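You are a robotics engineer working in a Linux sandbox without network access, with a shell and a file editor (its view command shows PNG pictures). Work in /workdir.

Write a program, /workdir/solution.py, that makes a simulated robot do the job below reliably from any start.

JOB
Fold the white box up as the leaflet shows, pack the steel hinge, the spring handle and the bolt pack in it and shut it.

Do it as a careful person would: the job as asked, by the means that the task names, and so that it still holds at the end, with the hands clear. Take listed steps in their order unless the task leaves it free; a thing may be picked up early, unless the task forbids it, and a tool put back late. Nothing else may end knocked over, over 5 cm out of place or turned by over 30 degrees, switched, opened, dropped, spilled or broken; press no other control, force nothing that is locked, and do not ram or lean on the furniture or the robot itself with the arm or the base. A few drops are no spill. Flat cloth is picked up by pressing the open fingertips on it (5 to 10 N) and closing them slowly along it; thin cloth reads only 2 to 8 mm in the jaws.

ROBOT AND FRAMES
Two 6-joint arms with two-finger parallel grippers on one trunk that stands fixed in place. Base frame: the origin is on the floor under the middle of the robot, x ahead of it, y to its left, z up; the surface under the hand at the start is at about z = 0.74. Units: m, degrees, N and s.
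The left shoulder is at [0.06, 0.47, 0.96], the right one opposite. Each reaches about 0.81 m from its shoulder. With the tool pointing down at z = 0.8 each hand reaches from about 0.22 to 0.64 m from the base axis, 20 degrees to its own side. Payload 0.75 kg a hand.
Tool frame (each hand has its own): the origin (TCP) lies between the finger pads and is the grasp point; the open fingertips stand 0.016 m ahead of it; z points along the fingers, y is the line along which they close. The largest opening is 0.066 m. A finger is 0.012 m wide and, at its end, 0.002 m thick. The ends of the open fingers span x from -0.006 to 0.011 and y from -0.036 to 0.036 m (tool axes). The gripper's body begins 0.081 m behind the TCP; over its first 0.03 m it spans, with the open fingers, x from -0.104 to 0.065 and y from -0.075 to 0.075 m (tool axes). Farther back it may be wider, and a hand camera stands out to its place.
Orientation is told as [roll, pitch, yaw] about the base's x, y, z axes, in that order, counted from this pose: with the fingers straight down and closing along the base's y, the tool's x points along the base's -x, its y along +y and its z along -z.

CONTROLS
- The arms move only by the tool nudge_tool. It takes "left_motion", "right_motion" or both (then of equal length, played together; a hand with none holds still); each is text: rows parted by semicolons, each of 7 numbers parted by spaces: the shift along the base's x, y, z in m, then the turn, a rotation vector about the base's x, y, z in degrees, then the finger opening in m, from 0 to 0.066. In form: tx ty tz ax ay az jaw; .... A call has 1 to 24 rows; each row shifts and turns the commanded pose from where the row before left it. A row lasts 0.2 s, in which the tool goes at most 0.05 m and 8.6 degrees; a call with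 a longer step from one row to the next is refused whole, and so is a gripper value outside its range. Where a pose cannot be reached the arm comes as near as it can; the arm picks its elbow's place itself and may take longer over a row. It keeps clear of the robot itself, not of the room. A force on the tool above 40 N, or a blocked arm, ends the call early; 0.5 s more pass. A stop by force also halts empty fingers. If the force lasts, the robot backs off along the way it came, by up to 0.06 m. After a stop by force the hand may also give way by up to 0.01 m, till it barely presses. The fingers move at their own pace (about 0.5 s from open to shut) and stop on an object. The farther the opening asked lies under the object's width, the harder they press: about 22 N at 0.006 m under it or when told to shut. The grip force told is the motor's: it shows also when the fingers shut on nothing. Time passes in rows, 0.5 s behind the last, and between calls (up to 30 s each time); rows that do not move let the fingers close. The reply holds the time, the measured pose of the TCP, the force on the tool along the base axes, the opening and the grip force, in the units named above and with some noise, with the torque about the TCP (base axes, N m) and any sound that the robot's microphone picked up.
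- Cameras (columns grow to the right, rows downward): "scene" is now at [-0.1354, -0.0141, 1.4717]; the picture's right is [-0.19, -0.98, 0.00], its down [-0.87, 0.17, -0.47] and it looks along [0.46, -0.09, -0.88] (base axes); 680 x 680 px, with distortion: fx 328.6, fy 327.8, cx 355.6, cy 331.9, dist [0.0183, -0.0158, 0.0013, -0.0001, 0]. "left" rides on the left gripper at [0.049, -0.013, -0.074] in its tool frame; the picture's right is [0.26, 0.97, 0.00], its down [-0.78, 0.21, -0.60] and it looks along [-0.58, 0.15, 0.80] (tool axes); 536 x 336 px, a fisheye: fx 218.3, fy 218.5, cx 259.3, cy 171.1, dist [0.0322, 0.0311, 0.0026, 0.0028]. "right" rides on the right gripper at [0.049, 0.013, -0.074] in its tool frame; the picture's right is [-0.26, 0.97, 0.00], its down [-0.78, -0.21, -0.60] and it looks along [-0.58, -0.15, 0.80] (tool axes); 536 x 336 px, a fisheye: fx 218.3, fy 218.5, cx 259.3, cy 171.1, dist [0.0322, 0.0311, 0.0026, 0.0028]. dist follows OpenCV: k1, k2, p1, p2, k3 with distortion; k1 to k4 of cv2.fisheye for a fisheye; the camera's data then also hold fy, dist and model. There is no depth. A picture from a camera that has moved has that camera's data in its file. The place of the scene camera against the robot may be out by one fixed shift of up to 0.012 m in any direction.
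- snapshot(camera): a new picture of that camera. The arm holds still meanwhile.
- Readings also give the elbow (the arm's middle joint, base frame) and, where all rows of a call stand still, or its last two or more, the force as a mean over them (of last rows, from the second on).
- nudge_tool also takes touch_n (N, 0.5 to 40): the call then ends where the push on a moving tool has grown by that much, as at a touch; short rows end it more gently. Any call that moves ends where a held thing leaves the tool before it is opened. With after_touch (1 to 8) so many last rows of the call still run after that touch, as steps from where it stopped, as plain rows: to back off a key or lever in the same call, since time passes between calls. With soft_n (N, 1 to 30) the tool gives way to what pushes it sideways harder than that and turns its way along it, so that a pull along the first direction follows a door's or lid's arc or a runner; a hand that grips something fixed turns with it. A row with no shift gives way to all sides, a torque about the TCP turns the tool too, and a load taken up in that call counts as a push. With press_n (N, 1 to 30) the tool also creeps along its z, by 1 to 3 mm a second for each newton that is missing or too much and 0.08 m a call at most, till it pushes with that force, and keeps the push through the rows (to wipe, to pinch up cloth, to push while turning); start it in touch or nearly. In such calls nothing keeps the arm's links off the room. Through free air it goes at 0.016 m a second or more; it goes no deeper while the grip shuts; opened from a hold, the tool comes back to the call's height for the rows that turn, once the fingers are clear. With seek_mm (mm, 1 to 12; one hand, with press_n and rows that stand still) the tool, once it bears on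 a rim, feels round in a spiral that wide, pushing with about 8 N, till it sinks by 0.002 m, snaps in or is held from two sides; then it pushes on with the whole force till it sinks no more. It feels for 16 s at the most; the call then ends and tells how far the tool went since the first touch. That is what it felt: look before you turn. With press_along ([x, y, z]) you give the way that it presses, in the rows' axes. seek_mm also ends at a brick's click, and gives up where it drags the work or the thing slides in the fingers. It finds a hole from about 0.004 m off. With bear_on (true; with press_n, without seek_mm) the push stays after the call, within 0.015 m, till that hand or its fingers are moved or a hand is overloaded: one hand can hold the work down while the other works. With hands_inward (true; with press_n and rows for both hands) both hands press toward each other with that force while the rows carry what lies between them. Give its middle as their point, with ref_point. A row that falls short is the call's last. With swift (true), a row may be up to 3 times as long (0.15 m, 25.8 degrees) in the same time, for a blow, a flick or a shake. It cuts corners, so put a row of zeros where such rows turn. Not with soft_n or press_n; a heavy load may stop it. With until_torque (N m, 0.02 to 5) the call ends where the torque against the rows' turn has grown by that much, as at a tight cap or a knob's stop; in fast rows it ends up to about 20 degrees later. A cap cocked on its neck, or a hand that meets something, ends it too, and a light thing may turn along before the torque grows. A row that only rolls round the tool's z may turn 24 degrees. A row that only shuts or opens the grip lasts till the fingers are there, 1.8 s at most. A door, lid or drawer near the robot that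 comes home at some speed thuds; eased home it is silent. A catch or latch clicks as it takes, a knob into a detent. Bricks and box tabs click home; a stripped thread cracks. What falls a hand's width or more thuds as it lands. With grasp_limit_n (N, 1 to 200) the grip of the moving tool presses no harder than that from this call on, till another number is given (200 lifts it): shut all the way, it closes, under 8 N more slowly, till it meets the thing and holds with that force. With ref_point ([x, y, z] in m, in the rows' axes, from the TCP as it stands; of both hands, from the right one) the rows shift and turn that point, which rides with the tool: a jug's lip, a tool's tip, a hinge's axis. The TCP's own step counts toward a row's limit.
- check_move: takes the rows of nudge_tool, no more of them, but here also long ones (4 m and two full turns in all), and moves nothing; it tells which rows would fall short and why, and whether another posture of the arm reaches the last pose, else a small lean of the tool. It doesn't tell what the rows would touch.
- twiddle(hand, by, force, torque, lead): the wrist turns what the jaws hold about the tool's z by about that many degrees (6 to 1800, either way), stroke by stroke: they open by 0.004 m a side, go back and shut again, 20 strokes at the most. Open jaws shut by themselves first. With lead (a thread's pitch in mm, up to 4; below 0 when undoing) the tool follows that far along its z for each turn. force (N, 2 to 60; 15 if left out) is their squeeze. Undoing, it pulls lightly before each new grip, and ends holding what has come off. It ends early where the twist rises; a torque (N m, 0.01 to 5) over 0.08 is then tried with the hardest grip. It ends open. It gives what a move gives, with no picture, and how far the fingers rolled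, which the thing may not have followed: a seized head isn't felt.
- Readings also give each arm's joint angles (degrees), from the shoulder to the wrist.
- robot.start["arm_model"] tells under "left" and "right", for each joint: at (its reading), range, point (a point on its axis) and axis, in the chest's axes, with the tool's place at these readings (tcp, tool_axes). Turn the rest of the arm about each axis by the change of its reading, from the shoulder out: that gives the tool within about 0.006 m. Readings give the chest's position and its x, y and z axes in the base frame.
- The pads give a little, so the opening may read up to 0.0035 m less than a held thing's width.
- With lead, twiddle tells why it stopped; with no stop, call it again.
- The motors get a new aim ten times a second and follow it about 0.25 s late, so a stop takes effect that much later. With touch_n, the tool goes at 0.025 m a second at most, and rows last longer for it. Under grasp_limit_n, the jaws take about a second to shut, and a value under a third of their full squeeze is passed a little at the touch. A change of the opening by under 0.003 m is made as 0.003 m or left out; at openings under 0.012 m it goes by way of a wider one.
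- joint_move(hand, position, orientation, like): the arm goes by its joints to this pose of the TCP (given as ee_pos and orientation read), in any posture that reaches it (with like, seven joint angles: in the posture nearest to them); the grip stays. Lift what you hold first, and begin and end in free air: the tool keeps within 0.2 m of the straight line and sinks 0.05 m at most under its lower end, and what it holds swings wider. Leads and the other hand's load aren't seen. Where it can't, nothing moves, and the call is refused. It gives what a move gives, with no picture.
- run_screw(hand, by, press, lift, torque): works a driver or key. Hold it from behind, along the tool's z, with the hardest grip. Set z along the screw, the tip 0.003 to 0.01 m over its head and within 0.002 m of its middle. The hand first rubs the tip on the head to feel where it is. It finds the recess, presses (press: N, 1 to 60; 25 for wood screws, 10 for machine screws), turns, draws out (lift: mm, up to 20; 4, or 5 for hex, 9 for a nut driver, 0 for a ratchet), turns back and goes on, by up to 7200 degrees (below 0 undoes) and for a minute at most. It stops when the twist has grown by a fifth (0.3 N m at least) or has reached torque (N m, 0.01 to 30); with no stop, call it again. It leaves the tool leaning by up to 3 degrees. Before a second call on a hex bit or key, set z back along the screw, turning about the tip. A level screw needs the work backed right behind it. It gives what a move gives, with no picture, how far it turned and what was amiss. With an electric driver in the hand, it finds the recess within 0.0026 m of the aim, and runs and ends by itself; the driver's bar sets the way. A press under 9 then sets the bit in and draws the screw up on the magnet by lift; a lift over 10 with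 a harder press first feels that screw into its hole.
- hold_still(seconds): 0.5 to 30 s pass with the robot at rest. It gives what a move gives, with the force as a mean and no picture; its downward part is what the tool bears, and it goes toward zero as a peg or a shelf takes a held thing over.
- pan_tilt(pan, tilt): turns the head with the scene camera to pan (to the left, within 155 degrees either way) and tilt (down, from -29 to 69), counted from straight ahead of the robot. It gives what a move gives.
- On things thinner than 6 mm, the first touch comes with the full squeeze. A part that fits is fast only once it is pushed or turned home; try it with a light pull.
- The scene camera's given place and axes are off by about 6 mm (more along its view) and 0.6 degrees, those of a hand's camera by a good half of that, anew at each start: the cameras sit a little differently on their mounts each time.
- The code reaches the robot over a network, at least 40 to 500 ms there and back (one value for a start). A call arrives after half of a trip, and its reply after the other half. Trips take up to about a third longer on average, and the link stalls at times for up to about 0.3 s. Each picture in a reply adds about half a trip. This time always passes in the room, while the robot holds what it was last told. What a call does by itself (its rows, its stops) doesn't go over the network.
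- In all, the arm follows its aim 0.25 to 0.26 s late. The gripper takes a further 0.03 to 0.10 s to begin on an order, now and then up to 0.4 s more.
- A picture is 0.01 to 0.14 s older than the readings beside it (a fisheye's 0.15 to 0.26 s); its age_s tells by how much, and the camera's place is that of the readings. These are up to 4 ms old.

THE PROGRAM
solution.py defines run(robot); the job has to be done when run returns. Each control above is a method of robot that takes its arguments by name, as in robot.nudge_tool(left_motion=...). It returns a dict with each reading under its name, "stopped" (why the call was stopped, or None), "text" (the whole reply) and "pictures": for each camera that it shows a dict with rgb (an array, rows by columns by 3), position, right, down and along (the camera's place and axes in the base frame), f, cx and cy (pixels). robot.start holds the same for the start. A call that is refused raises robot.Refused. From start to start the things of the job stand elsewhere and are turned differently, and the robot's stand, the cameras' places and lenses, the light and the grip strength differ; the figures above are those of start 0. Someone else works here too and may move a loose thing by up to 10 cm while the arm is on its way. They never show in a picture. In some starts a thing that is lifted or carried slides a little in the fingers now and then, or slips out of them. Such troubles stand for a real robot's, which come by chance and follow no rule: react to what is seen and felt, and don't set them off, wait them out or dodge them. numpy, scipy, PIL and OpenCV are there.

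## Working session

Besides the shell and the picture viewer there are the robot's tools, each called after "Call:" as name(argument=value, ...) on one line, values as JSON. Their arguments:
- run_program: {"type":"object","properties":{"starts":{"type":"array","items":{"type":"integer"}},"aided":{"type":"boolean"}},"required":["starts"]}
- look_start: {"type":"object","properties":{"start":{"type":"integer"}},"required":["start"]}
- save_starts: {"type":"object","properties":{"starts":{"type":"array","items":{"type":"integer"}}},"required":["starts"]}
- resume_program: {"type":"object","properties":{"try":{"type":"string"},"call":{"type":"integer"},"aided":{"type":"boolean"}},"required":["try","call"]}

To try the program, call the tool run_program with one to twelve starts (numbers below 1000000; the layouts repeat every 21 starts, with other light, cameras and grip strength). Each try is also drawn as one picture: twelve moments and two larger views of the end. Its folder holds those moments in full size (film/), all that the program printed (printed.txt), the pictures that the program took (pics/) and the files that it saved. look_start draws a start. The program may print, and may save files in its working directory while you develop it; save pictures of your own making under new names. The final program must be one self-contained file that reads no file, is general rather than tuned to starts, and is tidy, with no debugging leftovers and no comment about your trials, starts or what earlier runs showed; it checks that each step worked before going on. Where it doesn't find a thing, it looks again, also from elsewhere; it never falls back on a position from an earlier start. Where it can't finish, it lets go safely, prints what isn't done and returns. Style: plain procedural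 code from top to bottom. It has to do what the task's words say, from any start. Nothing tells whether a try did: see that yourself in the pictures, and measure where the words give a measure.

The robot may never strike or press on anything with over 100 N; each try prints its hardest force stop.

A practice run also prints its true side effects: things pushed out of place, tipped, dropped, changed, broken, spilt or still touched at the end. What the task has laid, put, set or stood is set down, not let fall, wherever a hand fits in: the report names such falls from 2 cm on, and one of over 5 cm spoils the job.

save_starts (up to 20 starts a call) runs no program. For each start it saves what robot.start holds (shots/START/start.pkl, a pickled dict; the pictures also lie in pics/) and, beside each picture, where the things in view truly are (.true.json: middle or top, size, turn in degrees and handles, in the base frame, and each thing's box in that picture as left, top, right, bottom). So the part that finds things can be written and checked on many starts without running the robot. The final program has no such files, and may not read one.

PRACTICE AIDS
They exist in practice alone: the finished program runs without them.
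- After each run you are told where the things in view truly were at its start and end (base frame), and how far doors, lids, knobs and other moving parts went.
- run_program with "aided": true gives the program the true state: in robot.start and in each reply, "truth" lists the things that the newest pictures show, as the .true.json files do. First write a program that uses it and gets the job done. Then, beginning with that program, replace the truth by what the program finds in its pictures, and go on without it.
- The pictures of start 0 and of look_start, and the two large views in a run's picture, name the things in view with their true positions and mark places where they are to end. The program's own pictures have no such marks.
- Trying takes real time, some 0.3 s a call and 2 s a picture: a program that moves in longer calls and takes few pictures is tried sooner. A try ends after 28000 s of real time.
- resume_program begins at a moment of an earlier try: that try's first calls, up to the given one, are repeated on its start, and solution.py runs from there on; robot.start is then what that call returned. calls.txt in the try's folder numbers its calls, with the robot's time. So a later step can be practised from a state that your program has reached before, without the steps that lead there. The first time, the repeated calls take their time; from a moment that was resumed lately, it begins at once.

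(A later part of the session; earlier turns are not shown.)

```bash
cd /workdir/dev; cat a_kin.py; cat dbg2.py; cat mk2.py; cat trc.sh
```

```text
"""Fold a flat roll-front mailer box with two arms, pack three parts in it and shut it.

Places on the box are in mm, in its own axes: x toward the front wall, y toward the near side, z up.
Places on the table are in m, as (along, across): along its near edge and away from that edge.
A pose is (TCP, tool axes, finger opening).
"""
import re
from itertools import chain, product

import cv2
import numpy as np
from scipy.ndimage import map_coordinates
from scipy.optimize import least_squares
from scipy.spatial import cKDTree
from scipy.spatial.distance import cdist
from scipy.spatial.transform import Rotation

HANDS = ('left', 'right')
SHOULDER = {'left': np.array([0.06, 0.47, 0.96]), 'right': np.array([0.06, -0.47, 0.96])}
UPPER_ARM, FOREARM, WRIST, TIP = 0.306, 0.300, 0.200, 0.016
ELBOW_CRANK, SHOULDER_END = 11.31, 69.7
OPEN = 66
TABLE = 0.74
DECK_FRONT, DECK_TOP = 0.18, 0.833
FINGERS_DOWN = np.diag([-1.0, 1.0, -1.0])
DOWN = [0, 0, -1]
UP = np.array([0, 0, 1.0])

# Degrees by which the soft joints trail their command and rest beyond it.
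FRICTION = np.array([0.07, 0.80, 0.45, 0.25, 0.30, 0.15])
SAG = {'left': np.array([0, 1.15, 0.8, 0, 0.05, 0]), 'right': np.array([0, 0.85, 0.25, 0, 0.1, 0])}

# The robot, its latest reply, and all that has been measured so far.
S = {}


# ---------------------------------------------------------------- geometry and kinematics

def cos(deg):
    return np.cos(np.radians(deg))


def sin(deg):
    return np.sin(np.radians(deg))


def heading_of(v):
    return np.degrees(np.arctan2(v[1], v[0]))


def wrap(deg, period=360):
    return (deg + period / 2) % period - period / 2


def unit(v):
    return v / np.linalg.norm(v, axis=-1, keepdims=True)


def rot(axis, deg):
    x, y, z = axis
    cross = np.array([[0, -z, y], [z, 0, -x], [-y, x, 0]])
    return np.eye(3) + sin(deg) * cross + (1 - cos(deg)) * cross @ cross


def rx(deg):
    c, s = cos(deg), sin(deg)
    return np.array([[1, 0, 0], [0, c, -s], [0, s, c]])


def ry(deg):
    c, s = cos(deg), sin(deg)
    return np.array([[c, 0, s], [0, 1, 0], [-s, 0, c]])


def rz(deg):
    c, s = cos(deg), sin(deg)
    return np.array([[c, -s, 0], [s, c, 0], [0, 0, 1]])


def on_table(along, across, height=0.0):
    """Base coordinates of places on the table, which stands at 45 degrees to the robot."""
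    return np.stack(np.broadcast_arrays((along + across) * cos(45), (along - across) * cos(45), TABLE + height), -1)


def table_place(point):
    return (point[..., 0] + point[..., 1]) * cos(45), (point[..., 0] - point[..., 1]) * cos(45)


def links(hand, q):
    """Elbow, wrist, tool axes, and the axes of the four joints that gravity loads."""
    side = 1 if hand == 'right' else -1
    waist = rz(side * q[0])
    elbow = SHOULDER[hand] + UPPER_ARM * waist @ ry(q[1] + ELBOW_CRANK)[:, 2]
    forearm = waist @ ry(q[1] + q[2] - 90) @ rx(side * q[3])
    flange = forearm @ ry(q[4]) @ rx(side * q[5])
    axes = np.array([waist[:, 1], waist[:, 1], side * forearm[:, 0], forearm[:, 1]])
    return elbow, elbow + FOREARM * forearm[:, 0], flange[:, ::-1] * [-1, 1, 1], axes


def forward(hand, q):
    _, wrist, axes, _ = links(hand, q)
    return wrist + WRIST * axes[:, 2], axes


def inverse(hand, tcp, axes):
    side = 1 if hand == 'right' else -1
    wrist = tcp - WRIST * axes[:, 2] - SHOULDER[hand]
    far = min(np.linalg.norm(wrist), UPPER_ARM + FOREARM - 1e-4)
    at_shoulder = np.degrees(np.arccos((UPPER_ARM ** 2 + far ** 2 - FOREARM ** 2) / (2 * UPPER_ARM * far)))
    at_elbow = np.degrees(np.arccos((UPPER_ARM ** 2 + FOREARM ** 2 - far ** 2) / (2 * UPPER_ARM * FOREARM)))
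    upper = heading_of((wrist[2], np.hypot(*wrist[:2]))) - at_shoulder
    m = (rz(heading_of(wrist)) @ ry(upper + 90 - at_elbow)).T @ (axes[:, ::-1] * [1, 1, -1])
    return np.array([side * heading_of(wrist), upper - ELBOW_CRANK, 180 + ELBOW_CRANK - at_elbow,
                     side * heading_of((-m[2, 0], m[1, 0])), np.degrees(np.arccos(np.clip(m[0, 0], -1, 1))),
                     side * heading_of((m[0, 2], m[0, 1]))])


def gravity(hand, q):
    """The torque (N m) of the arm's own weight on its second to fifth joints."""
    elbow, wrist, axes, joint_axes = links(hand, q)
    shoulder = SHOULDER[hand]
    grip = 8.8 * 0.08 * axes[:, 2]
    fore = grip + (8.8 + 7.8 / 2) * (wrist - elbow)
    upper = fore + (8.8 + 7.8 + 7.8 / 2) * (elbow - shoulder)
    levers = np.array([upper, fore, grip, grip])
    return levers[:, 0] * joint_axes[:, 1] - levers[:, 1] * joint_axes[:, 0]


def joint_error(errors, load):
    """True less read joint angles, from an arm's offsets and its give under that load."""
    return errors[:6] + np.r_[0, errors[6:10] * load, 0]


def reading(hand):
    axes = Rotation.from_euler('xyz', S['reply'][hand + '_orientation'], degrees=True).as_matrix() @ FINGERS_DOWN
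    return np.array(S['reply'][hand + '_ee_pos'], float), axes


def opening(hand):
    return 1000 * S['reply'][hand + '_opening']


def true_joints(hand):
    q = inverse(hand, *reading(hand))
    return q + joint_error(S['errors'][hand], gravity(hand, q))


def actual(hand):
    return forward(hand, true_joints(hand))


def ease(hand, pose):
    """How far (in mm, or their like in degrees) a pose lies inside what the arm does well."""
    q = inverse(hand, *pose[:2])
    far = np.linalg.norm(pose[0] - WRIST * pose[1][:, 2] - SHOULDER[hand])
    return min(1000 * (UPPER_ARM + FOREARM - far), 2 * (SHOULDER_END - 0.7 - q[1]), 120 - abs(q[3]), 2 * (q[4] - 12), 2 * (118 - q[4]),
               168 - abs(q[5]))


def balls(hand, q, jaw):
    """Middles and radii of balls that cover the gripper and the forearm."""
    elbow, wrist, axes, _ = links(hand, q)
    finger = ((1, 12, 4), (5, -5, 8), (9, -25, 12), (14, -45, 16), (18, -65, 20))
    parts = [(0, side * (jaw / 2 + out), z, radius) for side in (-1, 1) for out, z, radius in finger]
    parts += [(0, y, -97, 22) for y in (-55, -28, 0, 28, 55)]
    parts += [(52, 13 if hand == 'right' else -13, -81, 23), (30, 0, -90, 12), (-80, 0, -110, 30),
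              (-50, 0, -130, 20), (0, 0, -130, 30), (0, 0, -165, 30), (0, 0, -200, 35)]
    parts = np.array(parts) / 1000
    middles = wrist + (parts[:, :3] + WRIST * UP) @ axes.T
    return np.r_[middles, np.linspace(wrist, elbow, 11)[1:]], np.r_[parts[:, 3], [0.035] * 10]


# ---------------------------------------------------------------- poses

def tool_axes(toward, lean, closing):
    """Fingers that lean with their tips toward a heading and, before leaning, close along another."""
    return rot((sin(toward), -cos(toward), 0), lean) @ rz(closing - 90) @ FINGERS_DOWN


def tips_at(point, axes, jaw):
    return point - TIP * axes[:, 2], axes, jaw


def box_point(point):
    middle, heading = S['box']
    return middle + np.asarray(point, float) @ rz(heading).T / 1000


def in_box_axes(point):
    middle, heading = S['box']
    return (point - middle) @ rz(heading) * 1000


def at(x, y, z, lean, closing, jaw=0, finger=0):
    """The fingertips' middle, or the tip on one side of the tool's y, at a place on the box."""
    heading = S['box'][1]
    axes = tool_axes(heading + heading_of(lean), np.hypot(*lean), heading + closing)
    return tips_at(box_point((x, y, z)) - finger * jaw / 2000 * axes[:, 1], axes, jaw)


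def pointing(point, along, closing, jaw=0):
    """The fingertips at a place on the box, pointing and closing along two directions in its axes."""
    return tips_at(box_point(point), rz(S['box'][1]) @ np.c_[np.cross(closing, along), closing, along], jaw)


def shifted(pose, by):
    return (pose[0] + rz(S['box'][1]) @ by / 1000,) + pose[1:]


def swung(pose, point, axis, deg):
    """The pose swung about a line of the box."""
    pivot, turn = box_point(point), rot(rz(S['box'][1]) @ axis, deg)
    return pivot + turn @ (pose[0] - pivot), turn @ pose[1], pose[2]


def between(a, b, part):
    turn = Rotation.from_matrix(b[1] @ a[1].T).as_rotvec()
    return a[0] + (b[0] - a[0]) * part, Rotation.from_rotvec(turn * part).as_matrix() @ a[1], b[2]


def steps_between(a, b, step, turn):
    angle = np.degrees(Rotation.from_matrix(b[1] @ a[1].T).magnitude())
    return max(1, int(np.ceil(max(1000 * np.linalg.norm(b[0] - a[0]) / step, angle / turn) - 1e-6)))


# ---------------------------------------------------------------- motion

def command(hand, pose):
    """What to tell the arm so that it truly comes to the pose."""
    q = inverse(hand, *pose[:2])
    q = q - joint_error(S['errors'][hand], gravity(hand, q)) - SAG[hand] + FRICTION * S['way'][hand]
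    q[1] = min(q[1], SHOULDER_END)
    return forward(hand, q) + (pose[2],)


def take_stock(hand):
    """Go on from where the arm is, as it does itself after a stop."""
    S['told'][hand] = reading(hand) + (S['aim'][hand][2],)
    S['aim'][hand] = actual(hand) + (S['aim'][hand][2],)


def settle(hand):
    """In free air, command a pose outright, so that the rows again count from a known one."""
    tcp, axes = actual(hand)
    S['way'][hand] = np.zeros(6)
    S['aim'][hand] = tcp + 0.003 * UP, axes, S['aim'][hand][2]
    told = S['told'][hand] = command(hand, S['aim'][hand])
    angles = Rotation.from_matrix(told[1] @ FINGERS_DOWN).as_euler('xyz', degrees=True)
    S['reply'] = S['robot'].joint_move(hand=hand, position=told[0].tolist(), orientation=angles.tolist(),
                                       like=list(S['reply'][hand + '_joint angles']))


def plan_rows(paths, step, turn):
    """The commands, row by row, that lead the hands along their paths, each with its waypoint's number."""
    rows, before = [], {hand: S['told'][hand] for hand in paths}
    for k in range(max(map(len, paths.values()))):
        legs = {hand: (S['aim'][hand], path[min(k, len(path) - 1)]) for hand, path in paths.items()}
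        count = max(steps_between(a, b, step, turn) for a, b in legs.values())
        for i in range(1, count + 1):
            after = {}
            for hand, (a, b) in legs.items():
                pose = between(a, b, i / count)
                travel = inverse(hand, *pose[:2]) - inverse(hand, *S['aim'][hand][:2])
                S['way'][hand] = np.clip(S['way'][hand] + travel / 0.15, -1, 1)
                S['aim'][hand] = pose
                after[hand] = command(hand, pose)
            parts = max(steps_between(before[hand], after[hand], 49, 8.5) for hand in paths)
            rows += [(k, {hand: between(before[hand], after[hand], j / parts) for hand in paths})
                     for j in range(1, parts + 1)]
            before = after
    return rows


def row_text(hand, pose):
    tcp, axes, _ = S['told'][hand]
    S['told'][hand] = pose
    turn = Rotation.from_matrix(pose[1] @ axes.T).as_rotvec(degrees=True)
    return ' '.join('%.6f' % v for v in (*(pose[0] - tcp), *turn, pose[2] / 1000))


def move(left=None, right=None, step=30, turn=7, rest=0, **options):
    """Lead one hand or both to a pose, or through a list of poses, by step mm and turn degrees a row."""
    paths = {hand: path if isinstance(path, list) else [path] for hand, path in zip(HANDS, (left, right)) if path}
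    rows = plan_rows(paths, step, turn)
    rows += rows[-1:] * rest
    for first in range(0, len(rows), 24):
        batch = rows[first:first + 24]
        motions = {hand + '_motion': '; '.join(row_text(hand, row[hand]) for _, row in batch) for hand in paths}
        reply = S['reply'] = S['robot'].nudge_tool(**motions, **options)
        S['heard'] += re.findall(r'heard: (.*)', reply['text'])
        ended = re.search(r'(stopped in|out of reach.*?) row (\d+)', reply['text'])
        if not reply['stopped'] and not ended:
            continue
        for hand in paths:
            take_stock(hand)
        if reply['stopped'] and 'left the tool' not in reply['text']:
            raise RuntimeError(reply['stopped'])
        done = batch[min(int(ended.group(2)), len(batch)) - 1][0]
        remaining = {hand: path[min(done, len(path) - 1):] for hand, path in paths.items()}
        if not reply['stopped']:
            if any(np.linalg.norm(path[0][0] - actual(hand)[0]) > 0.02 for hand, path in remaining.items()):
                raise RuntimeError('a pose was out of reach')
            remaining = {hand: path[1:] for hand, path in remaining.items()}
        if any(remaining.values()):
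            move(**remaining, step=step, turn=turn, rest=rest, **options)
        return


def go(**goals):
    """Travel evenly in the joints, and no lower than the line between both ends."""
    paths = {}
    for hand, goal in goals.items():
        start = S['aim'][hand]
        q0, q1 = inverse(hand, *start[:2]), inverse(hand, *goal[:2])
        paths[hand] = []
        for part in np.linspace(0, 1, int(np.abs(q1 - q0).max() / 15) + 2)[1:-1]:
            tcp, axes = forward(hand, q0 + (q1 - q0) * part)
            tcp[2] = max(tcp[2], start[0][2] + (goal[0][2] - start[0][2]) * part)
            paths[hand].append((tcp, axes, goal[2]))
        paths[hand].append(goal)
    move(**paths, step=40, turn=8)


def move_hand(hand, path, **options):
    move(**{hand: path}, **options)


def set_jaw(hand, jaw):
    move_hand(hand, S['aim'][hand][:2] + (jaw,), rest=3 if jaw == 0 else 2)


def servo(hand, path):
    """Follow a path against a light load, making up for the arm's give."""
    extra, most = np.zeros(3), np.array([0.012, 0.012, 0.005])
    for pose in path:
        move_hand(hand, (pose[0] + extra,) + pose[1:], step=6)
        lag = pose[0] - actual(hand)[0]
        if np.linalg.norm(lag) > 0.024:
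            raise RuntimeError('the hand is held up')
        extra = np.clip(extra + 0.7 * lag, -most, most)


def wait(seconds):
    S['reply'] = S['robot'].hold_still(seconds=seconds)


def feel_down(hand, path, force=2):
    """Follow a path to a little above a surface, then sink till the hand bears on it."""
    move_hand(hand, path, step=12)
    move_hand(hand, path[-1], rest=10, press_n=force, press_along=DOWN)


def hold_down(hand, pose, force):
    """From above, press the fingertips on the card at the pose and keep up the push; the card creeps along with them."""
    move_hand(hand, [shifted(pose, 20 * UP), pose], step=12)
    before = actual(hand)[0]
    move_hand(hand, pose, rest=3, press_n=force, press_along=DOWN, bear_on=True)
    S['box'] = S['box'][0] + 0.8 * (actual(hand)[0] - before) * (1, 1, 0), S['box'][1]


def lift_off(hand, by):
    move_hand(hand, shifted(S['aim'][hand], by), step=15)
    settle(hand)




import pickle, base64, traceback, time
T = {}; LOG = []; STATES = {}; D = {'calls': 0}
SHORT = {'right side': 'RS', 'left side': 'LS', 'right front ear': 'RF', 'left front ear': 'LF', 'right back ear': 'RB', 'left back ear': 'LB', 'front wall': 'FW', 'wall top': 'WT', 'inner wall': 'IW', 'back wall': 'BW', 'lid': 'LID', 'left lid wing': 'LW', 'right lid wing': 'RW', 'lid flap': 'FL'}
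MINE = dict(zip(['near side', 'far side', 'near front ear', 'far front ear', 'near back ear', 'far back ear', 'front wall', 'wall top', 'inner wall', 'back wall', 'lid', 'far wing', 'near wing', 'flap'], SHORT.values()))
def fmt(v, f='%.0f'): return ','.join(f % x for x in np.ravel(v))
def light(): return {k: v for k, v in S.items() if k not in ('robot', 'reply', 'surveys')}
def slim(r): return {k: v for k, v in r.items() if k not in ('pictures', 'text', 'truth', 'arm_model')}
class Proxy:
    def __init__(s, r): s.r = r; s.start = r.start; s.Refused = r.Refused
    def __getattr__(s, k):
        def f(**kw):
            rep = getattr(s.r, k)(**kw); D['calls'] += 1
            for t in rep.get('truth', []): T[t['name'].replace('white box ', '')] = t
            D['fresh'] = [t['name'].replace('white box ', '') for t in rep.get('truth', [])]
            if k == 'snapshot': LOG.append({'snap': kw['camera'], 'n': D['calls'], 'step': D.get('step'), 'pic': rep['pictures'][kw['camera']], 'rep': slim(S['reply']), 'T': dict(T), 'S': pickle.dumps(light())})
            else:
                odd = [l[:160] for l in rep['text'].split('\n') if l and not l.startswith(('clock', 'left_', 'right_', 'chest', 'head', 'stops so far')) and 'joints allow' not in l]
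                if odd: print('   !!', D['calls'], odd)
            return rep
        return f
def true_box():
    t = T['white box']; return np.array([*t['centre'][:2], 0.74]), wrap(t['yaw'] - 90.0)
def tstate():
    if 'white box' not in T: return ''
    c, a = true_box()
    return 's%.0f n%.0f a%.0f%s ' % (*(1000 * np.array(table_place(c))), a, ' TILT%s' % T['white box']['tilt'] if T['white box']['tilt'] else '') + ' '.join('%s%.0f' % (v, T[k]['now']) for k, v in SHORT.items() if k in T and abs(T[k]['now']) > 1.5)
def hook(name, after):
    f = globals()[name]
    def g(*a, **k):
        r = f(*a, **k); after(r, *a, **k); return r
    globals()[name] = g
TRUE = {n: k for n, v in MINE.items() for k, w in SHORT.items() if v == w}
def on_look(r, *scans, **k):
    e = ''; notes = []
    if 'white box' in T:
        off = offset_from(true_box())
        if D['step'] in ('first_survey', 'clear_the_way', 'tow', 'second_survey'): S['base'] = off
        e = fmt(off - S['base'])
        if CHEAT and np.abs(off - S['base']).max() > 6:
            c, a = true_box(); S['box'] = c + on_table(*S['base'][:2] / 1000) - on_table(0, 0), a + S['base'][2]; e += ' BADBOX'
    for n in [n for sc in scans for n in sc]:
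        t = T.get(TRUE[n], {}).get('now'); bad = t is not None and abs(max(t, 0) - S['folds'][n]) > 13 and TRUE[n] in D['fresh'] and not (n == 'flap' and D['step'] in ('tuck_flap', 'press_lid'))
        if len(scans[0].get(n, 'xx')) == 1: continue
        notes.append('%s~%.0f%s' % (MINE[n], S['folds'][n], '(BAD)' if bad else ''))
        if bad and CHEAT: S['folds'][n] = t
    line = '%3d look %s %s %s | %s' % (D['calls'], r['camera'][0], e, ' '.join(notes), tstate())
    if line[4:] != D.get('lastlook'): print(line)
    D['lastlook'] = line[4:]
def on_move(r, left=None, right=None, **k):
    s = '%3d   %s' % (D['calls'], tstate())
    for h, p in zip(HANDS, (left, right)):
        if p:
            tcp, R = actual(h); a = S['box'][1]
            s += ' | %s %s e %s F %s j%.0f L%.0f' % (h[0], fmt(in_box_axes(tcp + TIP * R[:, 2])), fmt(rz(-a) @ (tcp - S['aim'][h][0]) * 1000), fmt(rz(-a) @ S['reply'][h + '_contact_force']), opening(h), np.degrees(np.arcsin((rz(-a) @ R[:, 2])[0])))
    D.setdefault('trace', []).append(s)
def on_cal(r):
    S['base'] = offset_from(true_box()) if 'white box' in T else 0
    print('    cal views', [len(seen) for _, seen in S['surveys']], 'base', fmt(S['base'], '%.1f'), 'edge %.3f' % S.get('edge', 0))
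def on_carry(r, name, hand, turn, lean, goal, *a):
    style = (turn, lean)
    t = T.get(name); print('%3d carry %s %s %s to %s' % (D['calls'], name, hand, style, fmt(1000 * np.array(table_place(goal[0])))), 'was off ' + fmt((np.array(t['centre'][:2]) - goal[0][:2]) * 1000) if t else '')
hook('look', on_look); hook('move', on_move); hook('calibrate', on_cal); hook('carry_part', on_carry)
_print = print
def print(*a):
    t = ' '.join(map(str, a))
    if any(k in t for k in ('BAD', 'of reach', 'Trouble', 'did not', 'FAILED', 'end ', 'Error', 'stopped', 'thud', 'While')): _print(t[:230].replace('(the readings are from after the stop); the commanded pose is now the measured one', ''))
    D.setdefault('trace', []).append('## ' + ' '.join(map(str, a)))
def run(robot):
    robot = Proxy(robot); names = [f.__name__ for _, f in STEPS]; todo = STAGES or names
    try:
        if RESUME:
            S.update(pickle.loads(base64.b64decode(RESUME[1][min(RESUME[1], key=lambda c: abs(c - robot.start['clock']))]))); D['calls'] = S.pop('calls'); S.update(robot=robot, reply=robot.start, surveys=[]); S.setdefault('missed', [])
            todo = STAGES or names[names.index(RESUME[0]):]
        else: begin(robot)
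        for name in todo:
            STATES[name] = pickle.dumps(dict(light(), calls=D['calls'])); D['step'] = name; print('==', name, D['calls'])
            if not carry_out(name, globals()[name]): print('FAILED', name); break
        STATES['end'] = pickle.dumps(dict(light(), calls=D['calls']))
    except Exception: print(traceback.format_exc()[-900:])
    print('end', D['calls'], tstate(), ' '.join(S['heard']))
    pickle.dump(LOG, open('log.pkl', 'wb')); pickle.dump(STATES, open('states.pkl', 'wb')); open('trace.txt', 'w').write('\n'.join(D.get('trace', [])))
    if not RESUME: pickle.dump([(b, [({k: v for k, v in view.items() if not (isinstance(v, np.ndarray) and v.ndim == 2)}, m) for view, m in seen]) for b, seen in S['surveys']], open('surveys.pkl', 'wb'))

def on_front(r): print('%3d front %s | %s' % (D['calls'], [S['folds'][k] for k in ('front wall', 'wall top', 'inner wall')], tstate()) + ('' if abs(r[0] - T['front wall']['now']) < 15 and abs(r[1] - T['wall top']['now']) < 20 else ' BAD'))
hook('measure_front', on_front)
#!/usr/bin/env python3
"""mk2.py [-r RUN[@call],RUN.. STAGE] [-t stage,stage] [-f final] [-x extra.py]"""
import sys,pickle,base64,glob,py_compile,argparse
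a=argparse.ArgumentParser();a.add_argument('-r',nargs=2);a.add_argument('-t');a.add_argument('-f',action='store_true');a.add_argument('-x');a.add_argument('-c',action='store_true');a=a.parse_args()
src=''.join(open('/workdir/dev/'+f).read() for f in ['a_kin.py','b_see.py','c_job.py','d_fold.py','z_run.py']+([a.x] if a.x else [])+([] if a.f else ['dbg2.py']))
if not a.f:
    res=None
    if a.r:
        res=(a.r[1],{})
        for run in a.r[0].split(','):
            run,_,call=run.partition('@'); d=sorted(glob.glob('/workdir/runs/%s*'%run))[0]
            if call: st=pickle.dumps(dict(pickle.loads([e for e in pickle.load(open(d+'/log.pkl','rb')) if e['n']==int(call)][0]['S']),calls=int(call)))
            else:
                sts=pickle.load(open(d+'/states.pkl','rb')); st=sts[a.r[1]] if a.r[1] in sts else sts['end']
            n=pickle.loads(st)['calls']; clock=[float(l.split()[1]) for l in open(d+'/calls.txt') if l.split()[0]==str(n)][0]
            res[1][clock]=base64.b64encode(st).decode(); print('try',d.split('/')[-1],'call',n,clock)
    src+='\nCHEAT = %r'%a.c
    src+='\nRESUME = %r\nSTAGES = %r\n'%(res,a.t.split(',') if a.t else None)
open('/workdir/solution.py','w').write(src); py_compile.compile('/workdir/solution.py',doraise=True)
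#!/bin/bash
# trc.sh RUN from lines [width]
./tr.sh "$1" "$2" "$3" 400 | sed -E 's/RS(89|90) //; s/LS(89|90) //; s/RF90 //; s/LF90 //; s/LB(89|90) //;s/RB(89|90) //; s/FW90 WT[0-9]+ IW[0-9]+ //; s/LW[56][0-9] RW[56][0-9] //' | cut -c1-${4:-170}
```

```bash
cd /workdir/dev; cat b_see.py; ls /workdir; ls -d /workdir/runs/078* 2>/dev/null | head -20
```

```text
# ---------------------------------------------------------------- the box's shape

def strip(x0, y0, x1, y1):
    return [(x0, -y0), (x1, -y1), (x1, y1), (x0, y0)]


def list_panels():
    """For each panel: what it hangs on, a point of that crease, the way out from it, its outline when flat."""
    tab = [(191.5, 31), (194.5, 33), (194.5, 62), (191.5, 64), (191.5, 82), (141.5, 82)]
    panels = {
        'base': (None, (0, 0), (1, 0), strip(-81.5, 86.5, 81.5, 86.5)),
        'front wall': ('base', (81.5, 0), (1, 0), strip(81.5, 86.5, 134.5, 86.5)),
        'wall top': ('front wall', (134.5, 0), (1, 0), strip(134.5, 84.5, 141.5, 84.5)),
        'inner wall': ('wall top', (141.5, 0), (1, 0), [(x, -y) for x, y in tab[::-1]] + tab),
        'back wall': ('base', (-81.5, 0), (-1, 0), strip(-81.5, 86.5, -134.5, 86.5)),
        'lid': ('back wall', (-134.5, 0), (-1, 0), strip(-134.5, 82.5, -287.5, 82.5)),
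        'flap': ('lid', (-287.5, 0), (-1, 0), strip(-287.5, 80, -331.5, 68))}
    ear = np.array([(78.3, 89.5), (136.8, 89.5), (136.8, 128), (118, 138), (78.3, 138)])
    wall = np.array([(78.3, 86.5), (78.3, 139.5), (-78.3, 139.5), (-78.3, 86.5)])
    wing = np.array([(-140, 82.5), (-146, 100), (-165, 116), (-190, 127), (-264, 127), (-283, 82.5)])
    for side, sy in SIDES.items():
        panels[side + ' side'] = ('base', (0, 86.5 * sy), (0, sy), wall * (1, sy))
        panels[side + ' wing'] = ('lid', (0, 82.5 * sy), (0, sy), wing * (1, sy))
        for end, sx in ENDS.items():
            panels[f'{side} {end} ear'] = (side + ' side', (78.3 * sx, 0), (sx, 0), ear * (sx, sy))
    return panels


def draw_blank():
    """The flat blank in half millimetres, each panel by its number from 1 on."""
    sheet = np.zeros((600, 1120), np.uint8)
    for number, outline in OUTLINES:
        cv2.fillPoly(sheet, [np.round((outline + SHEET_ORIGIN) * 2).astype(np.int32)], number + 1)
    for slot in SLOTS:
        cv2.fillPoly(sheet, [np.round((slot + SHEET_ORIGIN) * 2).astype(np.int32)], 0)
    return sheet


def panel_at(points):
    column, row = np.moveaxis(np.clip((points[..., :2] + SHEET_ORIGIN) * 2 + 0.5, 0, (1119, 599)).astype(int), -1, 0)
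    return SHEET[row, column].astype(int) - 1


def sample_edges():
    """Points along all edges: their panel, place on the flat blank, way out, and whether the edge is a cut."""
    samples = []
    for number, outline in OUTLINES + [(0, slot) for slot in SLOTS]:
        for a, b in zip(outline, np.roll(outline, -1, 0)):
            length = np.linalg.norm(b - a)
            out = np.array([b[1] - a[1], a[0] - b[0]]) / length
            for part in (np.arange(length // 7) + 0.5) / max(length // 7, 1):
                point = a + (b - a) * part
                way = out if panel_at(point - 1.2 * out) == number else -out
                samples.append((number, (*point, 1.5), (*way, 0), panel_at(point + 1.2 * way) < 0))
    return [np.array(column) for column in zip(*samples)]


SIDES = {'near': 1, 'far': -1}
ENDS = {'front': 1, 'back': -1}
PANELS = list_panels()
NUMBER = {name: number for number, name in enumerate(PANELS)}
ALL_PANELS = range(len(PANELS))
OUTLINES = [(NUMBER[name], np.array(panel[3], float)) for name, panel in PANELS.items()]
SLOTS = [np.array([(72.3, 29.5), (76.8, 29.5), (76.8, 65.5), (72.3, 65.5)]) * (1, sy) for sy in (1, -1)]
SHEET_ORIGIN = np.array([350, 150])
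SHEET = draw_blank()
EDGE_PANEL, EDGE_POINT, EDGE_OUT, EDGE_CUT = sample_edges()


def panel_frames(frame, folds):
    """Turn and shift that take each panel from the flat blank (mm) to the base frame (mm)."""
    turns, shifts = [frame[1]], [1000 * frame[0]]
    for name, (parent, crease, out, _) in list(PANELS.items())[1:]:
        fold, crease = rot((out[1], -out[0], 0), folds[name]), np.array([*crease, 1.5])
        turns.append(turns[NUMBER[parent]] @ fold)
        shifts.append(shifts[NUMBER[parent]] + turns[NUMBER[parent]] @ (crease - fold @ crease))
    return np.array(turns), np.array(shifts)


def placed(frames, panel, flat):
    return (np.einsum('...ij,...j->...i', frames[0][panel], flat) + frames[1][panel]) / 1000


def first_hit(frames, eye, points):
    """How far beyond each point (mm; negative before it) the line of sight first meets the card."""
    turns, shifts = frames
    start = np.einsum('kji,kj->ki', turns, 1000 * eye - shifts)[:, None]
    rays = 1000 * (points - eye) @ turns
    part = (1.5 - start[..., 2]) / (rays[..., 2] + 1e-9)
    hit = (panel_at(start + part[..., None] * rays) == np.arange(len(turns))[:, None]) & (part > 0)
    return (np.where(hit, part, np.inf).min(0) - 1) * np.linalg.norm(rays[0], axis=1)


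def hanging_on(names):
    """The numbers of these panels and of all that hang on them."""
    names = set(names)
    for name, panel in PANELS.items():
        if panel[0] in names:
            names.add(name)
    return [NUMBER[name] for name in names]


def level_frame(box):
    return box[0], rz(box[1])


# ---------------------------------------------------------------- pictures

def corrected(axes, eye, errors):
    return Rotation.from_rotvec(errors[:3], degrees=True).as_matrix() @ axes, eye + errors[3:] / 1000


def camera_place(view, errors):
    """A camera's axes (as rows) and place, given the errors of its arm and its mount."""
    camera = view['camera']
    if camera == 'scene':
        return corrected(*S['mount'][camera], errors)
    tcp, tool = forward(camera, view['joints'] + joint_error(errors, view['load']))
    axes, eye = corrected(*S['mount'][camera], errors[10:])
    return axes @ tool.T, tcp + tool @ eye


def project(view, points, place=None):
    axes, eye = place or view['place']
    x, y, z = np.moveaxis((points - eye) @ axes.T, -1, 0)
    k = view['dist']
    if view['model'] == 'fisheye':
        off_axis = np.hypot(x, y) + 1e-9
        angle = np.arctan2(off_axis, z)
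        scale = angle * np.polyval([k[3], k[2], k[1], k[0], 1], angle ** 2) / off_axis
        u, v = x * scale, y * scale
    else:
        x, y = x / z, y / z
        r2 = np.minimum(x * x + y * y, 3)
        scale = np.polyval([k[4], k[1], k[0], 1], r2)
        u = x * scale + 2 * k[2] * x * y + k[3] * (r2 + 2 * x * x)
        v = y * scale + 2 * k[3] * x * y + k[2] * (r2 + 2 * y * y)
    return np.stack([u * view['f'] + view['cx'], v * view['fy'] + view['cy']], -1)


def sample(image, pixels):
    return map_coordinates(image, [pixels[..., 1], pixels[..., 0]], order=1, output=np.float32)


def robot_mask(view):
    """The pixels of the scene camera that the arms or the robot's deck may cover."""
    mask = np.zeros(view['rgb'].shape[:2], np.uint8)
    for hand in HANDS:
        middles, radii = balls(hand, true_joints(hand), opening(hand))
        sizes = view['f'] * (radii + 0.008) / ((middles - view['place'][1]) @ view['place'][0][2])
        for pixel, size in zip(project(view, middles), sizes):
            cv2.circle(mask, tuple(int(v) for v in pixel), int(size + 1), 1, -1)
    deck = [(DECK_FRONT + 0.008, y, DECK_TOP) for y in np.linspace(-0.7, 0.5, 9)] + [(0, 0.5, DECK_TOP), (0, -0.7, DECK_TOP)]
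    return cv2.fillPoly(mask, [project(view, np.array(deck)).astype(np.int32)], 1) > 0


def finger_mask(view):
    """The pixels of a hand's camera that show the robot or lie outside its lens's circle."""
    rows, columns = np.indices(view['dark'].shape)
    _, blobs = cv2.connectedComponents(cv2.morphologyEx(view['dark'].astype(np.uint8), cv2.MORPH_OPEN, disc(5)))
    rim = np.hypot(columns - view['cx'], rows - view['cy']) > 245
    joined = np.isin(blobs, np.r_[blobs[rim], blobs[0], blobs[-1]]) & (blobs > 0)
    return rim | (cv2.dilate(joined.astype(np.uint8), disc(7)) > 0)


def wood_colour(view, colour):
    """The table's colour in this camera, from the brownest part of where the table is."""
    pixels = project(view, on_table(*np.mgrid[0:0.6:0.006, 0.23:0.6:0.006]))
    seen = np.stack([sample(colour[..., k], pixels).ravel() for k in range(3)], -1)
    seen = seen[seen[:, 0] > 0.4 * np.percentile(seen[:, 0], 90)]
    tint = np.log(seen[:, 2] / seen[:, 0])
    return np.median(seen[np.abs(tint - np.percentile(tint, 20)) < 0.12], 0)


def interpret(picture, camera):
    """The picture with its camera's place and with maps of what its pixels show."""
    view = dict(picture, camera=camera, rgb=np.asarray(picture['rgb']))
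    if camera != 'scene':
        view['joints'] = inverse(camera, *reading(camera))
        view['load'] = gravity(camera, view['joints'])
    view['place'] = camera_place(view, S['errors'][camera])
    colour = cv2.GaussianBlur(view['rgb'].astype(np.float32), (0, 0), 0.8) + 4
    if camera not in S['wood']:
        S['wood'][camera] = wood_colour(view, colour)
    red, green, blue = np.moveaxis(np.log(colour / S['wood'][camera]), -1, 0)
    view['tint'] = blue - red
    view['blue'] = cv2.GaussianBlur(view['rgb'][..., 2].astype(np.float32), (0, 0), 0.5) + 4
    view['card'] = (view['tint'] > 0.2) & (blue > (-0.1 if camera == 'scene' else 0.4))
    view['yellow'] = (view['tint'] < -0.24) & (green > -0.4)
    view['wood'] = (np.abs(view['tint']) < 0.2) & (red > -0.7)
    view['dark'] = (red < -0.35) & (view['tint'] > 0.12) | (red < -0.9)
    view['clear'] = ~(robot_mask(view) if camera == 'scene' else finger_mask(view))
    return view


def take(camera):
    return interpret(S['robot'].snapshot(camera=camera)['pictures'][camera], camera)


def strongest_fall(image, pixels, normals, window, allowed):
    """Along each normal, the allowed place where the image falls most, and whether it is a distinct one."""
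    offsets = np.arange(-window - 0.5, window + 0.6, 0.5)
    line = pixels[:, None] + offsets[:, None] * normals[:, None]
    inside, outside = sample(image, line - normals[:, None]), sample(image, line + normals[:, None])
    fall = inside - outside
    peak = (fall[:, 1:-1] >= fall[:, :-2]) & (fall[:, 1:-1] > fall[:, 2:]) & (fall > 0.07 * (inside + outside))[:, 1:-1]
    peak &= allowed(line - 2 * normals[:, None], line + 2 * normals[:, None])[:, 1:-1]
    best = 1 + (peak * fall[:, 1:-1] * (2 - np.abs(offsets[1:-1]) / window)).argmax(1)
    before, top, after = (fall[np.arange(len(best)), best + k] for k in (-1, 0, 1))
    fine = 0.25 * (before - after) / np.minimum(before - 2 * top + after, -1e-6)
    return pixels + (offsets[best] + fine)[:, None] * normals, peak.any(1)


def level_plane(middle, reach, cell, height):
    offsets = np.arange(-reach, reach + 1, cell) / 1000
    return np.stack(np.broadcast_arrays(middle[0] + offsets, middle[1] + offsets[:, None], TABLE + height / 1000), -1)


def disc(size):
    return cv2.getStructuringElement(cv2.MORPH_ELLIPSE, (int(size) | 1,) * 2)


def best_match(plane, marks, cell, shapes, rim_share):
    """Where in the plane and at which heading a shape best covers the marks and its rim doesn't, and how well (up to 1)."""
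    best = (-np.inf,)
    for heading, polygons in shapes:
        half = int((max(np.abs(polygon).max() for polygon in polygons) + 14) / cell)
        fine = np.zeros((6 * half + 3,) * 2, np.uint8)
        for polygon in polygons:
            cv2.fillPoly(fine, [np.round(8 * (3 * (polygon / cell + half) + 1)).astype(np.int32)], 1, shift=3)
        body = cv2.resize(fine.astype(np.float32), (2 * half + 1,) * 2, interpolation=cv2.INTER_AREA)
        rim = cv2.dilate(body, disc(24 / cell)) - body
        pattern = (1 - rim_share) * body / body.sum() - rim_share * rim / rim.sum()
        scores = cv2.matchTemplate(np.pad(marks.astype(np.float32), half), pattern, cv2.TM_CCORR)
        _, score, _, (i, j) = cv2.minMaxLoc(scores)
        best = max(best, (score, plane[j, i, 0], plane[j, i, 1], heading))
    return (np.array([best[1], best[2], TABLE]), best[3]), best[0]


def shadow(eye, points, middle, height):
    """Points as seen from the eye on a level plane, in mm from a place in that plane."""
    part = (eye[2] - TABLE - height / 1000) / np.maximum(eye[2] - points[:, 2:], 0.02)
    return 1000 * (eye + (points - eye) * part - middle)[:, :2]


# ---------------------------------------------------------------- finding the box

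def seek_box(view, box, reach, turn, rim_share=0.4):
    """The box's rough place within reach mm and turn degrees of a guess."""
    shapes = []
    for heading in box[1] + np.arange(-turn, turn + 1, 2.5):
        frames = panel_frames((box[0], rz(heading)), S['folds'])
        corners = [placed(frames, number, np.c_[outline, np.full(len(outline), 1.5)]) for number, outline in OUTLINES]
        shapes.append((heading, [shadow(view['place'][1], points, box[0], 2) for points in corners]))
    plane = level_plane(box[0], reach + 340, 4, 2)
    marks = sample((2.0 * view['card'] - 1) * view['clear'], project(view, plane))
    along, across = table_place(plane)
    return best_match(plane, marks * (across < 0.64) * (along < S['end']), 4, shapes, rim_share)[0]


def visible_edges(view, frames, panels):
    """The edge points of these panels that the view shows, and whether card lies behind them."""
    eye = view['place'][1]
    chosen = np.isin(EDGE_PANEL, panels)
    panel, flat, cut = EDGE_PANEL[chosen], EDGE_POINT[chosen], EDGE_CUT[chosen]
    out, face = np.einsum('nij,nj->ni', frames[0][panel], EDGE_OUT[chosen]), frames[0][panel][..., 2]
    middle = placed(frames, panel, flat)
    sight = middle - eye
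    across = unit(np.cross(np.cross(out, face), sight))
    probe = across * np.sign((across * out).sum(1, keepdims=True)) * np.linalg.norm(sight, axis=1)[:, None] / view['f']
    flat = flat - 1.5 * UP * np.sign((sight * face).sum(1, keepdims=True))
    point = placed(frames, panel, flat)
    pixel = project(view, point)
    normal = unit(project(view, point + probe) - pixel)
    hits = first_hit(frames, eye, np.concatenate([middle + k * probe for k in (0, -2.5, 1.2, 2.5)])).reshape(4, -1)
    backed = np.isfinite(hits[2:]).any(0)
    lined = cut & ((out * unit(sight)).sum(1) < -0.35)
    shown = (hits[0] > -7) & np.isfinite(hits[1]) & (lined | ~backed) & (sample(view['clear'], pixel) > 0.99)
    return panel[shown], flat[shown], pixel[shown], normal[shown], backed[shown]


def match_outline(view, frames, panels, window):
    """Points of the box's outline, each with the card's edge next to it in the picture; also how many were sought."""
    def card_ends(inner, outer):
        return (sample(view['card'], inner) > 0.5) & (sample(~view['card'] & view['clear'], outer) > 0.5)

    panel, flat, pixel, normal, backed = visible_edges(view, frames, panels)
    target, found = strongest_fall(view['blue'], pixel, normal, window, card_ends)
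    found &= ~backed
    return (panel[found], flat[found], target[found], normal[found]), np.count_nonzero(~backed)


def misses(view, frames, matches, place=None):
    panel, flat, target, normal = matches
    return ((project(view, placed(frames, panel, flat), place) - target) * normal).sum(1)


def fit_box(view, box, panels, free=(), windows=(5, 3, 2), level=True):
    """Draw the model onto the picture's edges. Gives the place, the folds, the edges that fit, and their share."""
    def state(x):
        tilt = Rotation.from_rotvec(x[3:6], degrees=True).as_matrix()
        folds = {**S['folds'], **{name: S['folds'][name] + change for name, change in zip(free, x[6:])}}
        return (box[0] + x[:3] / 1000, tilt @ rz(box[1])), folds

    doubt = np.array(([30, 30, 0.01, 0.01, 0.01, 10] if level else [30, 30, 30, 10, 10, 10]) + [20] * len(free))
    x = np.zeros(len(doubt))
    for window in windows:
        matches, sought = match_outline(view, panel_frames(*state(x)), panels, window)
        x = least_squares(lambda x: np.r_[misses(view, panel_frames(*state(x)), matches), x / doubt], x,
                          loss='cauchy', f_scale=window / 4, x_scale=doubt, max_nfev=15).x
    good = np.abs(misses(view, panel_frames(*state(x)), matches)) < 1
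    found = np.r_[box[0][:2] + x[:2] / 1000, TABLE], box[1] + x[5]
    return found, state(x)[1], tuple(part[good] for part in matches), good.sum() / max(sought, 30)


def edge_evidence(view, folds):
    """How much more speaks for than against the box's edges lying where these folds put them.

    Against other card, a cut edge shows as a line of its brown core.
    """
    _, _, pixel, normal, backed = visible_edges(view, panel_frames(level_frame(S['box']), folds), ALL_PANELS)
    across = pixel + np.array([-2, -1, 0, 0.7, 1.4, 2.7])[:, None, None] * normal
    tint, blue = sample(view['tint'], across), sample(view['blue'], across)
    card = sample(view['card'], across)
    line = card[5] * ((tint[0] + tint[5]) / 2 - tint[2:5].min(0)) / 0.08
    step = np.maximum((tint[1] - tint[4]) / 0.35, np.log(blue[1] / (blue[4] + 1e-3) + 1e-3) / 0.9)
    return (card[0] * np.where(backed, 3 * np.clip(line, 0, 1), 2 * np.clip(step, 0, 1)) - 1 - 0.4 * backed).sum()


def scan_folds(view, ranges):
    """The angles, out of a range for each named fold, that best suit the view."""
    grid = np.stack(np.meshgrid(*ranges.values()), -1).reshape(-1, len(ranges))
    scores = [edge_evidence(view, {**S['folds'], **dict(zip(ranges, angles))}) for angles in grid]
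    return dict(zip(ranges, grid[np.argmax(scores)].astype(float)))


# ---------------------------------------------------------------- calibration on the flat blank

# The outline of an open fingertip as the hand's camera sees it, in tool axes (mm).
FINGERTIP = np.array([(11.5, 42.9, 0), (9.1, 33.3, 16), (-0.9, 33, 15.3), (-6.3, 34.4, 0)])

# How far off these are apt to be: joints (degrees), their give (degrees per N m), a camera's axes and place (mm).
ARM_DOUBT = np.array([1.5, 1.5, 1.5, 2.5, 2.5, 2.5, 0.1, 0.25, 2, 2, 0.35, 0.35, 0.35, 4, 4, 4])
SCENE_DOUBT = np.array([0.6, 0.6, 0.6, 8, 8, 8])


def finger_misses(hand, matches, errors):
    view, points, target, normal = matches
    return ((project(view, points, corrected(*S['mount'][hand], errors)) - target) * normal).sum(1)


def match_fingers(hand, views):
    """The open fingertips' outline, found where all of a hand's pictures are dark."""
    image = np.max([cv2.GaussianBlur(view['rgb'][..., 0].astype(np.float32), (0, 0), 0.6) for view in views], 0) + 4
    lines = [np.linspace(a, b, 8)[1:-1] for a, b in zip(FINGERTIP, FINGERTIP[1:])]
    lines = np.array([line * (1, side, 1) for side in (1, -1) for line in lines]) / 1000
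    points, shift = lines.reshape(-1, 3), np.zeros(3)
    for window in (20, 12, 6, 3, 2):
        place = corrected(*S['mount'][hand], np.r_[0, 0, 0, shift])
        pixel = project(views[0], lines, place)
        normal = unit(pixel[:, -1] - pixel[:, 0])[:, ::-1] * (1, -1)
        inward = pixel.reshape(2, -1, 2).mean(1).repeat(3, 0) - pixel.mean(1)
        normal = (normal * np.sign((normal * inward).sum(1, keepdims=True))).repeat(6, 0)
        target, found = strongest_fall(image, pixel.reshape(-1, 2), normal, window,
                                       lambda bright, dark: sample(image, bright) > 1.6 * sample(image, dark))
        matches = views[0], points[found], target[found], normal[found]
        shift = least_squares(lambda x: np.r_[finger_misses(hand, matches, np.r_[0, 0, 0, x]), x / 6], shift,
                              loss='cauchy', f_scale=window / 4).x
    return matches


def match_blank(view):
    """The flat blank's edges in a view whose camera may be well off its given place; None if they don't fit."""
    for tilt in sorted(product((0, -5, 5), repeat=2), key=np.linalg.norm):
        tilted = dict(view, place=corrected(*view['place'], np.r_[tilt, 0, 0, 0, 0]))
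        box = seek_box(tilted, S['box'], 50, 10)
        _, _, matches, share = fit_box(tilted, box, ALL_PANELS, windows=(22, 14, 8, 4, 2, 2), level=False)
        if share > 0.6 and len(matches[0]) > 40:
            return matches
    return None


def calibrate():
    """Fit the errors of arms and cameras, and the blank's place in each survey, to all the surveys' pictures."""
    surveys = S['surveys']
    fingers = {hand: match_fingers(hand, [view for _, seen in surveys for view, _ in seen if view['camera'] == hand])
               for hand in HANDS}

    def state(x):
        places = [(box[0] + (dx / 1000, dy / 1000, 0), box[1] + turn)
                  for (box, _), (dx, dy, turn) in zip(surveys, x[38:].reshape(-1, 3))]
        return {'left': x[:16], 'right': x[16:32], 'scene': x[32:38]}, places

    def residuals(x):
        errors, places = state(x)
        parts = [x / doubt] + [finger_misses(hand, fingers[hand], errors[hand][10:]) for hand in HANDS]
        for (middle, heading), (_, seen) in zip(places, surveys):
            for view, (_, flat, target, normal) in seen:
                place = camera_place(view, errors[view['camera']])
                pixel = project(view, middle + flat @ rz(heading).T / 1000, place)
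                parts.append(((pixel - target) * normal).sum(1) * (1.5 if view['camera'] == 'scene' else 0.4))
        return np.concatenate(parts)

    doubt = np.r_[ARM_DOUBT, ARM_DOUBT, SCENE_DOUBT, [40, 40, 5] * len(surveys)]
    x = least_squares(residuals, np.zeros(len(doubt)), loss='soft_l1', x_scale=doubt, max_nfev=25).x
    S['errors'], places = state(x)
    S['box'] = places[-1]


# ---------------------------------------------------------------- finding the table and the parts

# For each part: its length and width, and the height of its outline (mm).
PARTS = {'spring handle': (100, 24, 22), 'steel hinge': (70, 50, 7), 'bolt pack': (55, 40, 20)}
TABLE_THICKNESS = 0.025


def measure_table(view):
    """How far across the table's near edge lies, and how far along its end."""
    along, across = np.mgrid[0.2:0.85:0.002, 0.1:0.6:0.002]
    top = sample(view['wood'], project(view, on_table(along, across))) > 0.5
    side = sample(view['wood'], project(view, on_table(along, across, -TABLE_THICKNESS))) > 0.5
    top, side = (cv2.morphologyEx(wood.astype(np.uint8), cv2.MORPH_OPEN, np.ones((7, 7))) for wood in (top, side))
    if side[50:200].any(1).mean() < 0.5:
        raise RuntimeError('the table is not in sight')
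    S['edge'] = np.percentile(across[0][side[50:200].argmax(1)][side[50:200].any(1)], 35)
    S['end'] = np.median(along[-1, 0] - 0.002 * top[::-1, 70:].argmax(0))


def part_corners(name, place):
    length, width, height = PARTS[name]
    corners = [(x * length, y * width, z * height) for x in (-0.5, 0, 0.5) for y in (-0.5, 0.5) for z in (0, 1)]
    return place[0] + np.array(corners) @ rz(place[1]).T / 1000


def part_marks(view, name, plane, cell, on_card):
    """From 1 where the plane looks like that part to -1 where it doesn't; 0 where the view can't tell."""
    def blobs(marks, gaps, size=0):
        marks = cv2.morphologyEx(np.float32(marks), cv2.MORPH_CLOSE, disc(gaps / cell))
        return cv2.morphologyEx(marks, cv2.MORPH_OPEN, disc(size / cell))

    pixels = project(view, plane)
    dark, yellow, blue = (sample(view[key], pixels) for key in ('dark', 'yellow', 'blue'))
    card = first_hit(panel_frames(level_frame(S['box']), S['folds']), view['place'][1], plane.reshape(-1, 3))
    card = card.reshape(plane.shape[:2])
    if name != 'spring handle':
        marks = blobs(yellow, 14) if name == 'bolt pack' else blobs(dark, 8)
        marks, known = marks - blobs(marks, 0, 80), card > -8
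    elif on_card:
        marks = blobs(blue < 0.65 * cv2.dilate(blue, disc(20 / cell)), 9)
        known = (card > -8) & np.isfinite(card) & (cv2.dilate(blobs(dark + yellow, 8, 32), disc(8 / cell)) < 0.5)
    else:
        marks = blobs(sample(view['tint'] > 0.17, pixels), 5)
        marks, known = marks - blobs(marks, 0, 38), cv2.erode(np.uint8(np.isinf(card)), disc(10 / cell))
    along, across = table_place(plane)
    return (2 * marks - 1) * known * sample(view['clear'], pixels) * (across > S['edge'] - 0.04) * (across < 0.66) * (along < S['end'])


def seek_part(view, name, near, reach):
    """A part's middle and the heading of its long axis within about reach mm of a place; None if it isn't there."""
    height, best = PARTS[name][2] / 2, (0.5, None)
    for on_card in (False, True) if name == 'spring handle' else (False,):
        found = near, 0.0
        for cell, headings, around in ((3, np.arange(0, 180, 9), reach), (1.2, np.arange(-9, 10, 1.5), 10)):
            shapes = []
            for heading in found[1] + headings:
                outline = shadow(view['place'][1], part_corners(name, (found[0], heading)), found[0], height)
                # Only the middle of the shiny handle stands out, for its flanks mirror what it lies on.
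                if name == 'spring handle':
                    outline = np.array(strip(-42, 9, 42, 9) if on_card else strip(-48, 7, 48, 7)) @ rz(heading)[:2, :2].T
                shapes.append((heading, [cv2.convexHull(outline.astype(np.float32))[:, 0]]))
            plane = level_plane(found[0], around + 70, cell, height)
            found, score = best_match(plane, part_marks(view, name, plane, cell, on_card), cell, shapes, 0.4)
        best = max(best, (score, found), key=lambda match: match[0])
    return best[1]

__pycache__
dev
pics
runs
shots
solution.py
start0
/workdir/runs/078_start231
/workdir/runs/078_start253
/workdir/runs/078_start275
/workdir/runs/078_start297
/workdir/runs/078_start319
/workdir/runs/078_start344
/workdir/runs/078_start367
/workdir/runs/078_start389
/workdir/runs/078_start411
/workdir/runs/078_start438
/workdir/runs/078_start454
/workdir/runs/078_start76
```

```bash
cd /workdir/dev; cat tr.sh; for r in 297 319 367 411; do echo "=== $r"; cat ../runs/078_start$r/printed.txt | cut -c1-220; done; grep -n "^## ==" ../runs/078_start297/trace.txt
```

```text
#!/bin/bash
# tr.sh RUN [from-pattern] [lines] : compact trace
for d in /workdir/runs/$1*; do echo "=== $(basename $d)"; awk -v pat="${2:-.}" '$0~pat{p=1} p' $d/trace.txt | head -${3:-60} | sed -E 's/ RB[0-9]+ LB[0-9]+//; s/ +/ /g; s/ \| r [^|]*$/&/' | cut -c1-${4:-150}; done
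=== 297
It did not yet work to tow.
   !! 516 ['stopped in row 1 (left hand): the held thing left the tool; the commanded pose is now the measured one']
It did not yet work to tuck_flap.
end 550 s309 n260 a77 RS89 LS90 RF90 LF90 RB90 LB90 FW90 WT83 IW96 BW90 LID90 LW88 RW88 FL94 click, click
=== 319
   !! 173 ["right hand out of reach, approached as far as the arm can: row 1 (row 1: the arm can't take that pose from this posture; short by 0.0 m and 3.0 degrees)"]
Trouble while trying to raise_far_side: a pose was out of reach
end 467 s298 n272 a77 RS90 LS90 RF90 LF90 RB90 LB90 FW90 WT83 IW96 BW90 LID89 LW88 RW88 FL95 click, click
=== 367
   !! 52 ['stopped in row 1 (left hand): the force on the tool passed its limit at 40 N ']
Trouble while trying to clear_the_way: stopped in row 1 (left hand): the force on the tool passed its limit at 40 N 
end 467 s301 n270 a75 RS89 LS89 RF90 LF90 RB90 LB90 FW90 WT82 IW98 BW90 LID90 LW87 RW88 FL94 click, click
=== 411
   !! 303 ['stopped in row 5 (left hand): the held thing left the tool; the commanded pose is now the measured one']
It did not yet work to roll_front.
Trouble while trying to roll_front: the hand is held up
   !! 375 ['stopped in row 2 (left hand): the held thing left the tool; the commanded pose is now the measured one']
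   !! 378 ['stopped in row 3 (left hand): the held thing left the tool; the commanded pose is now the measured one']
It did not yet work to press_lid.
end 567 s291 n283 a81 RS89 LS89 RF90 LF90 RB90 LB90 FW90 WT84 IW96 BW90 LID90 LW87 RW88 FL97 click, click
1:## == first_survey 2
15:## == clear_the_way 34
44:## == tow 71
138:## == second_survey 185
154:## == raise_far_side 228
171:## == raise_near_side 246
186:## == fold_front_ears 264
216:## == fold_back_ears 298
238:## == crease_inner_wall 325
252:## == raise_front_wall 339
264:## == roll_front 352
291:## == raise_back_wall 378
306:## == crease_wings 394
324:## == crease_flap 413
337:## == pack 427
382:## == tuck_wings 482
402:## == tuck_flap 506
438:## == press_lid 543
```

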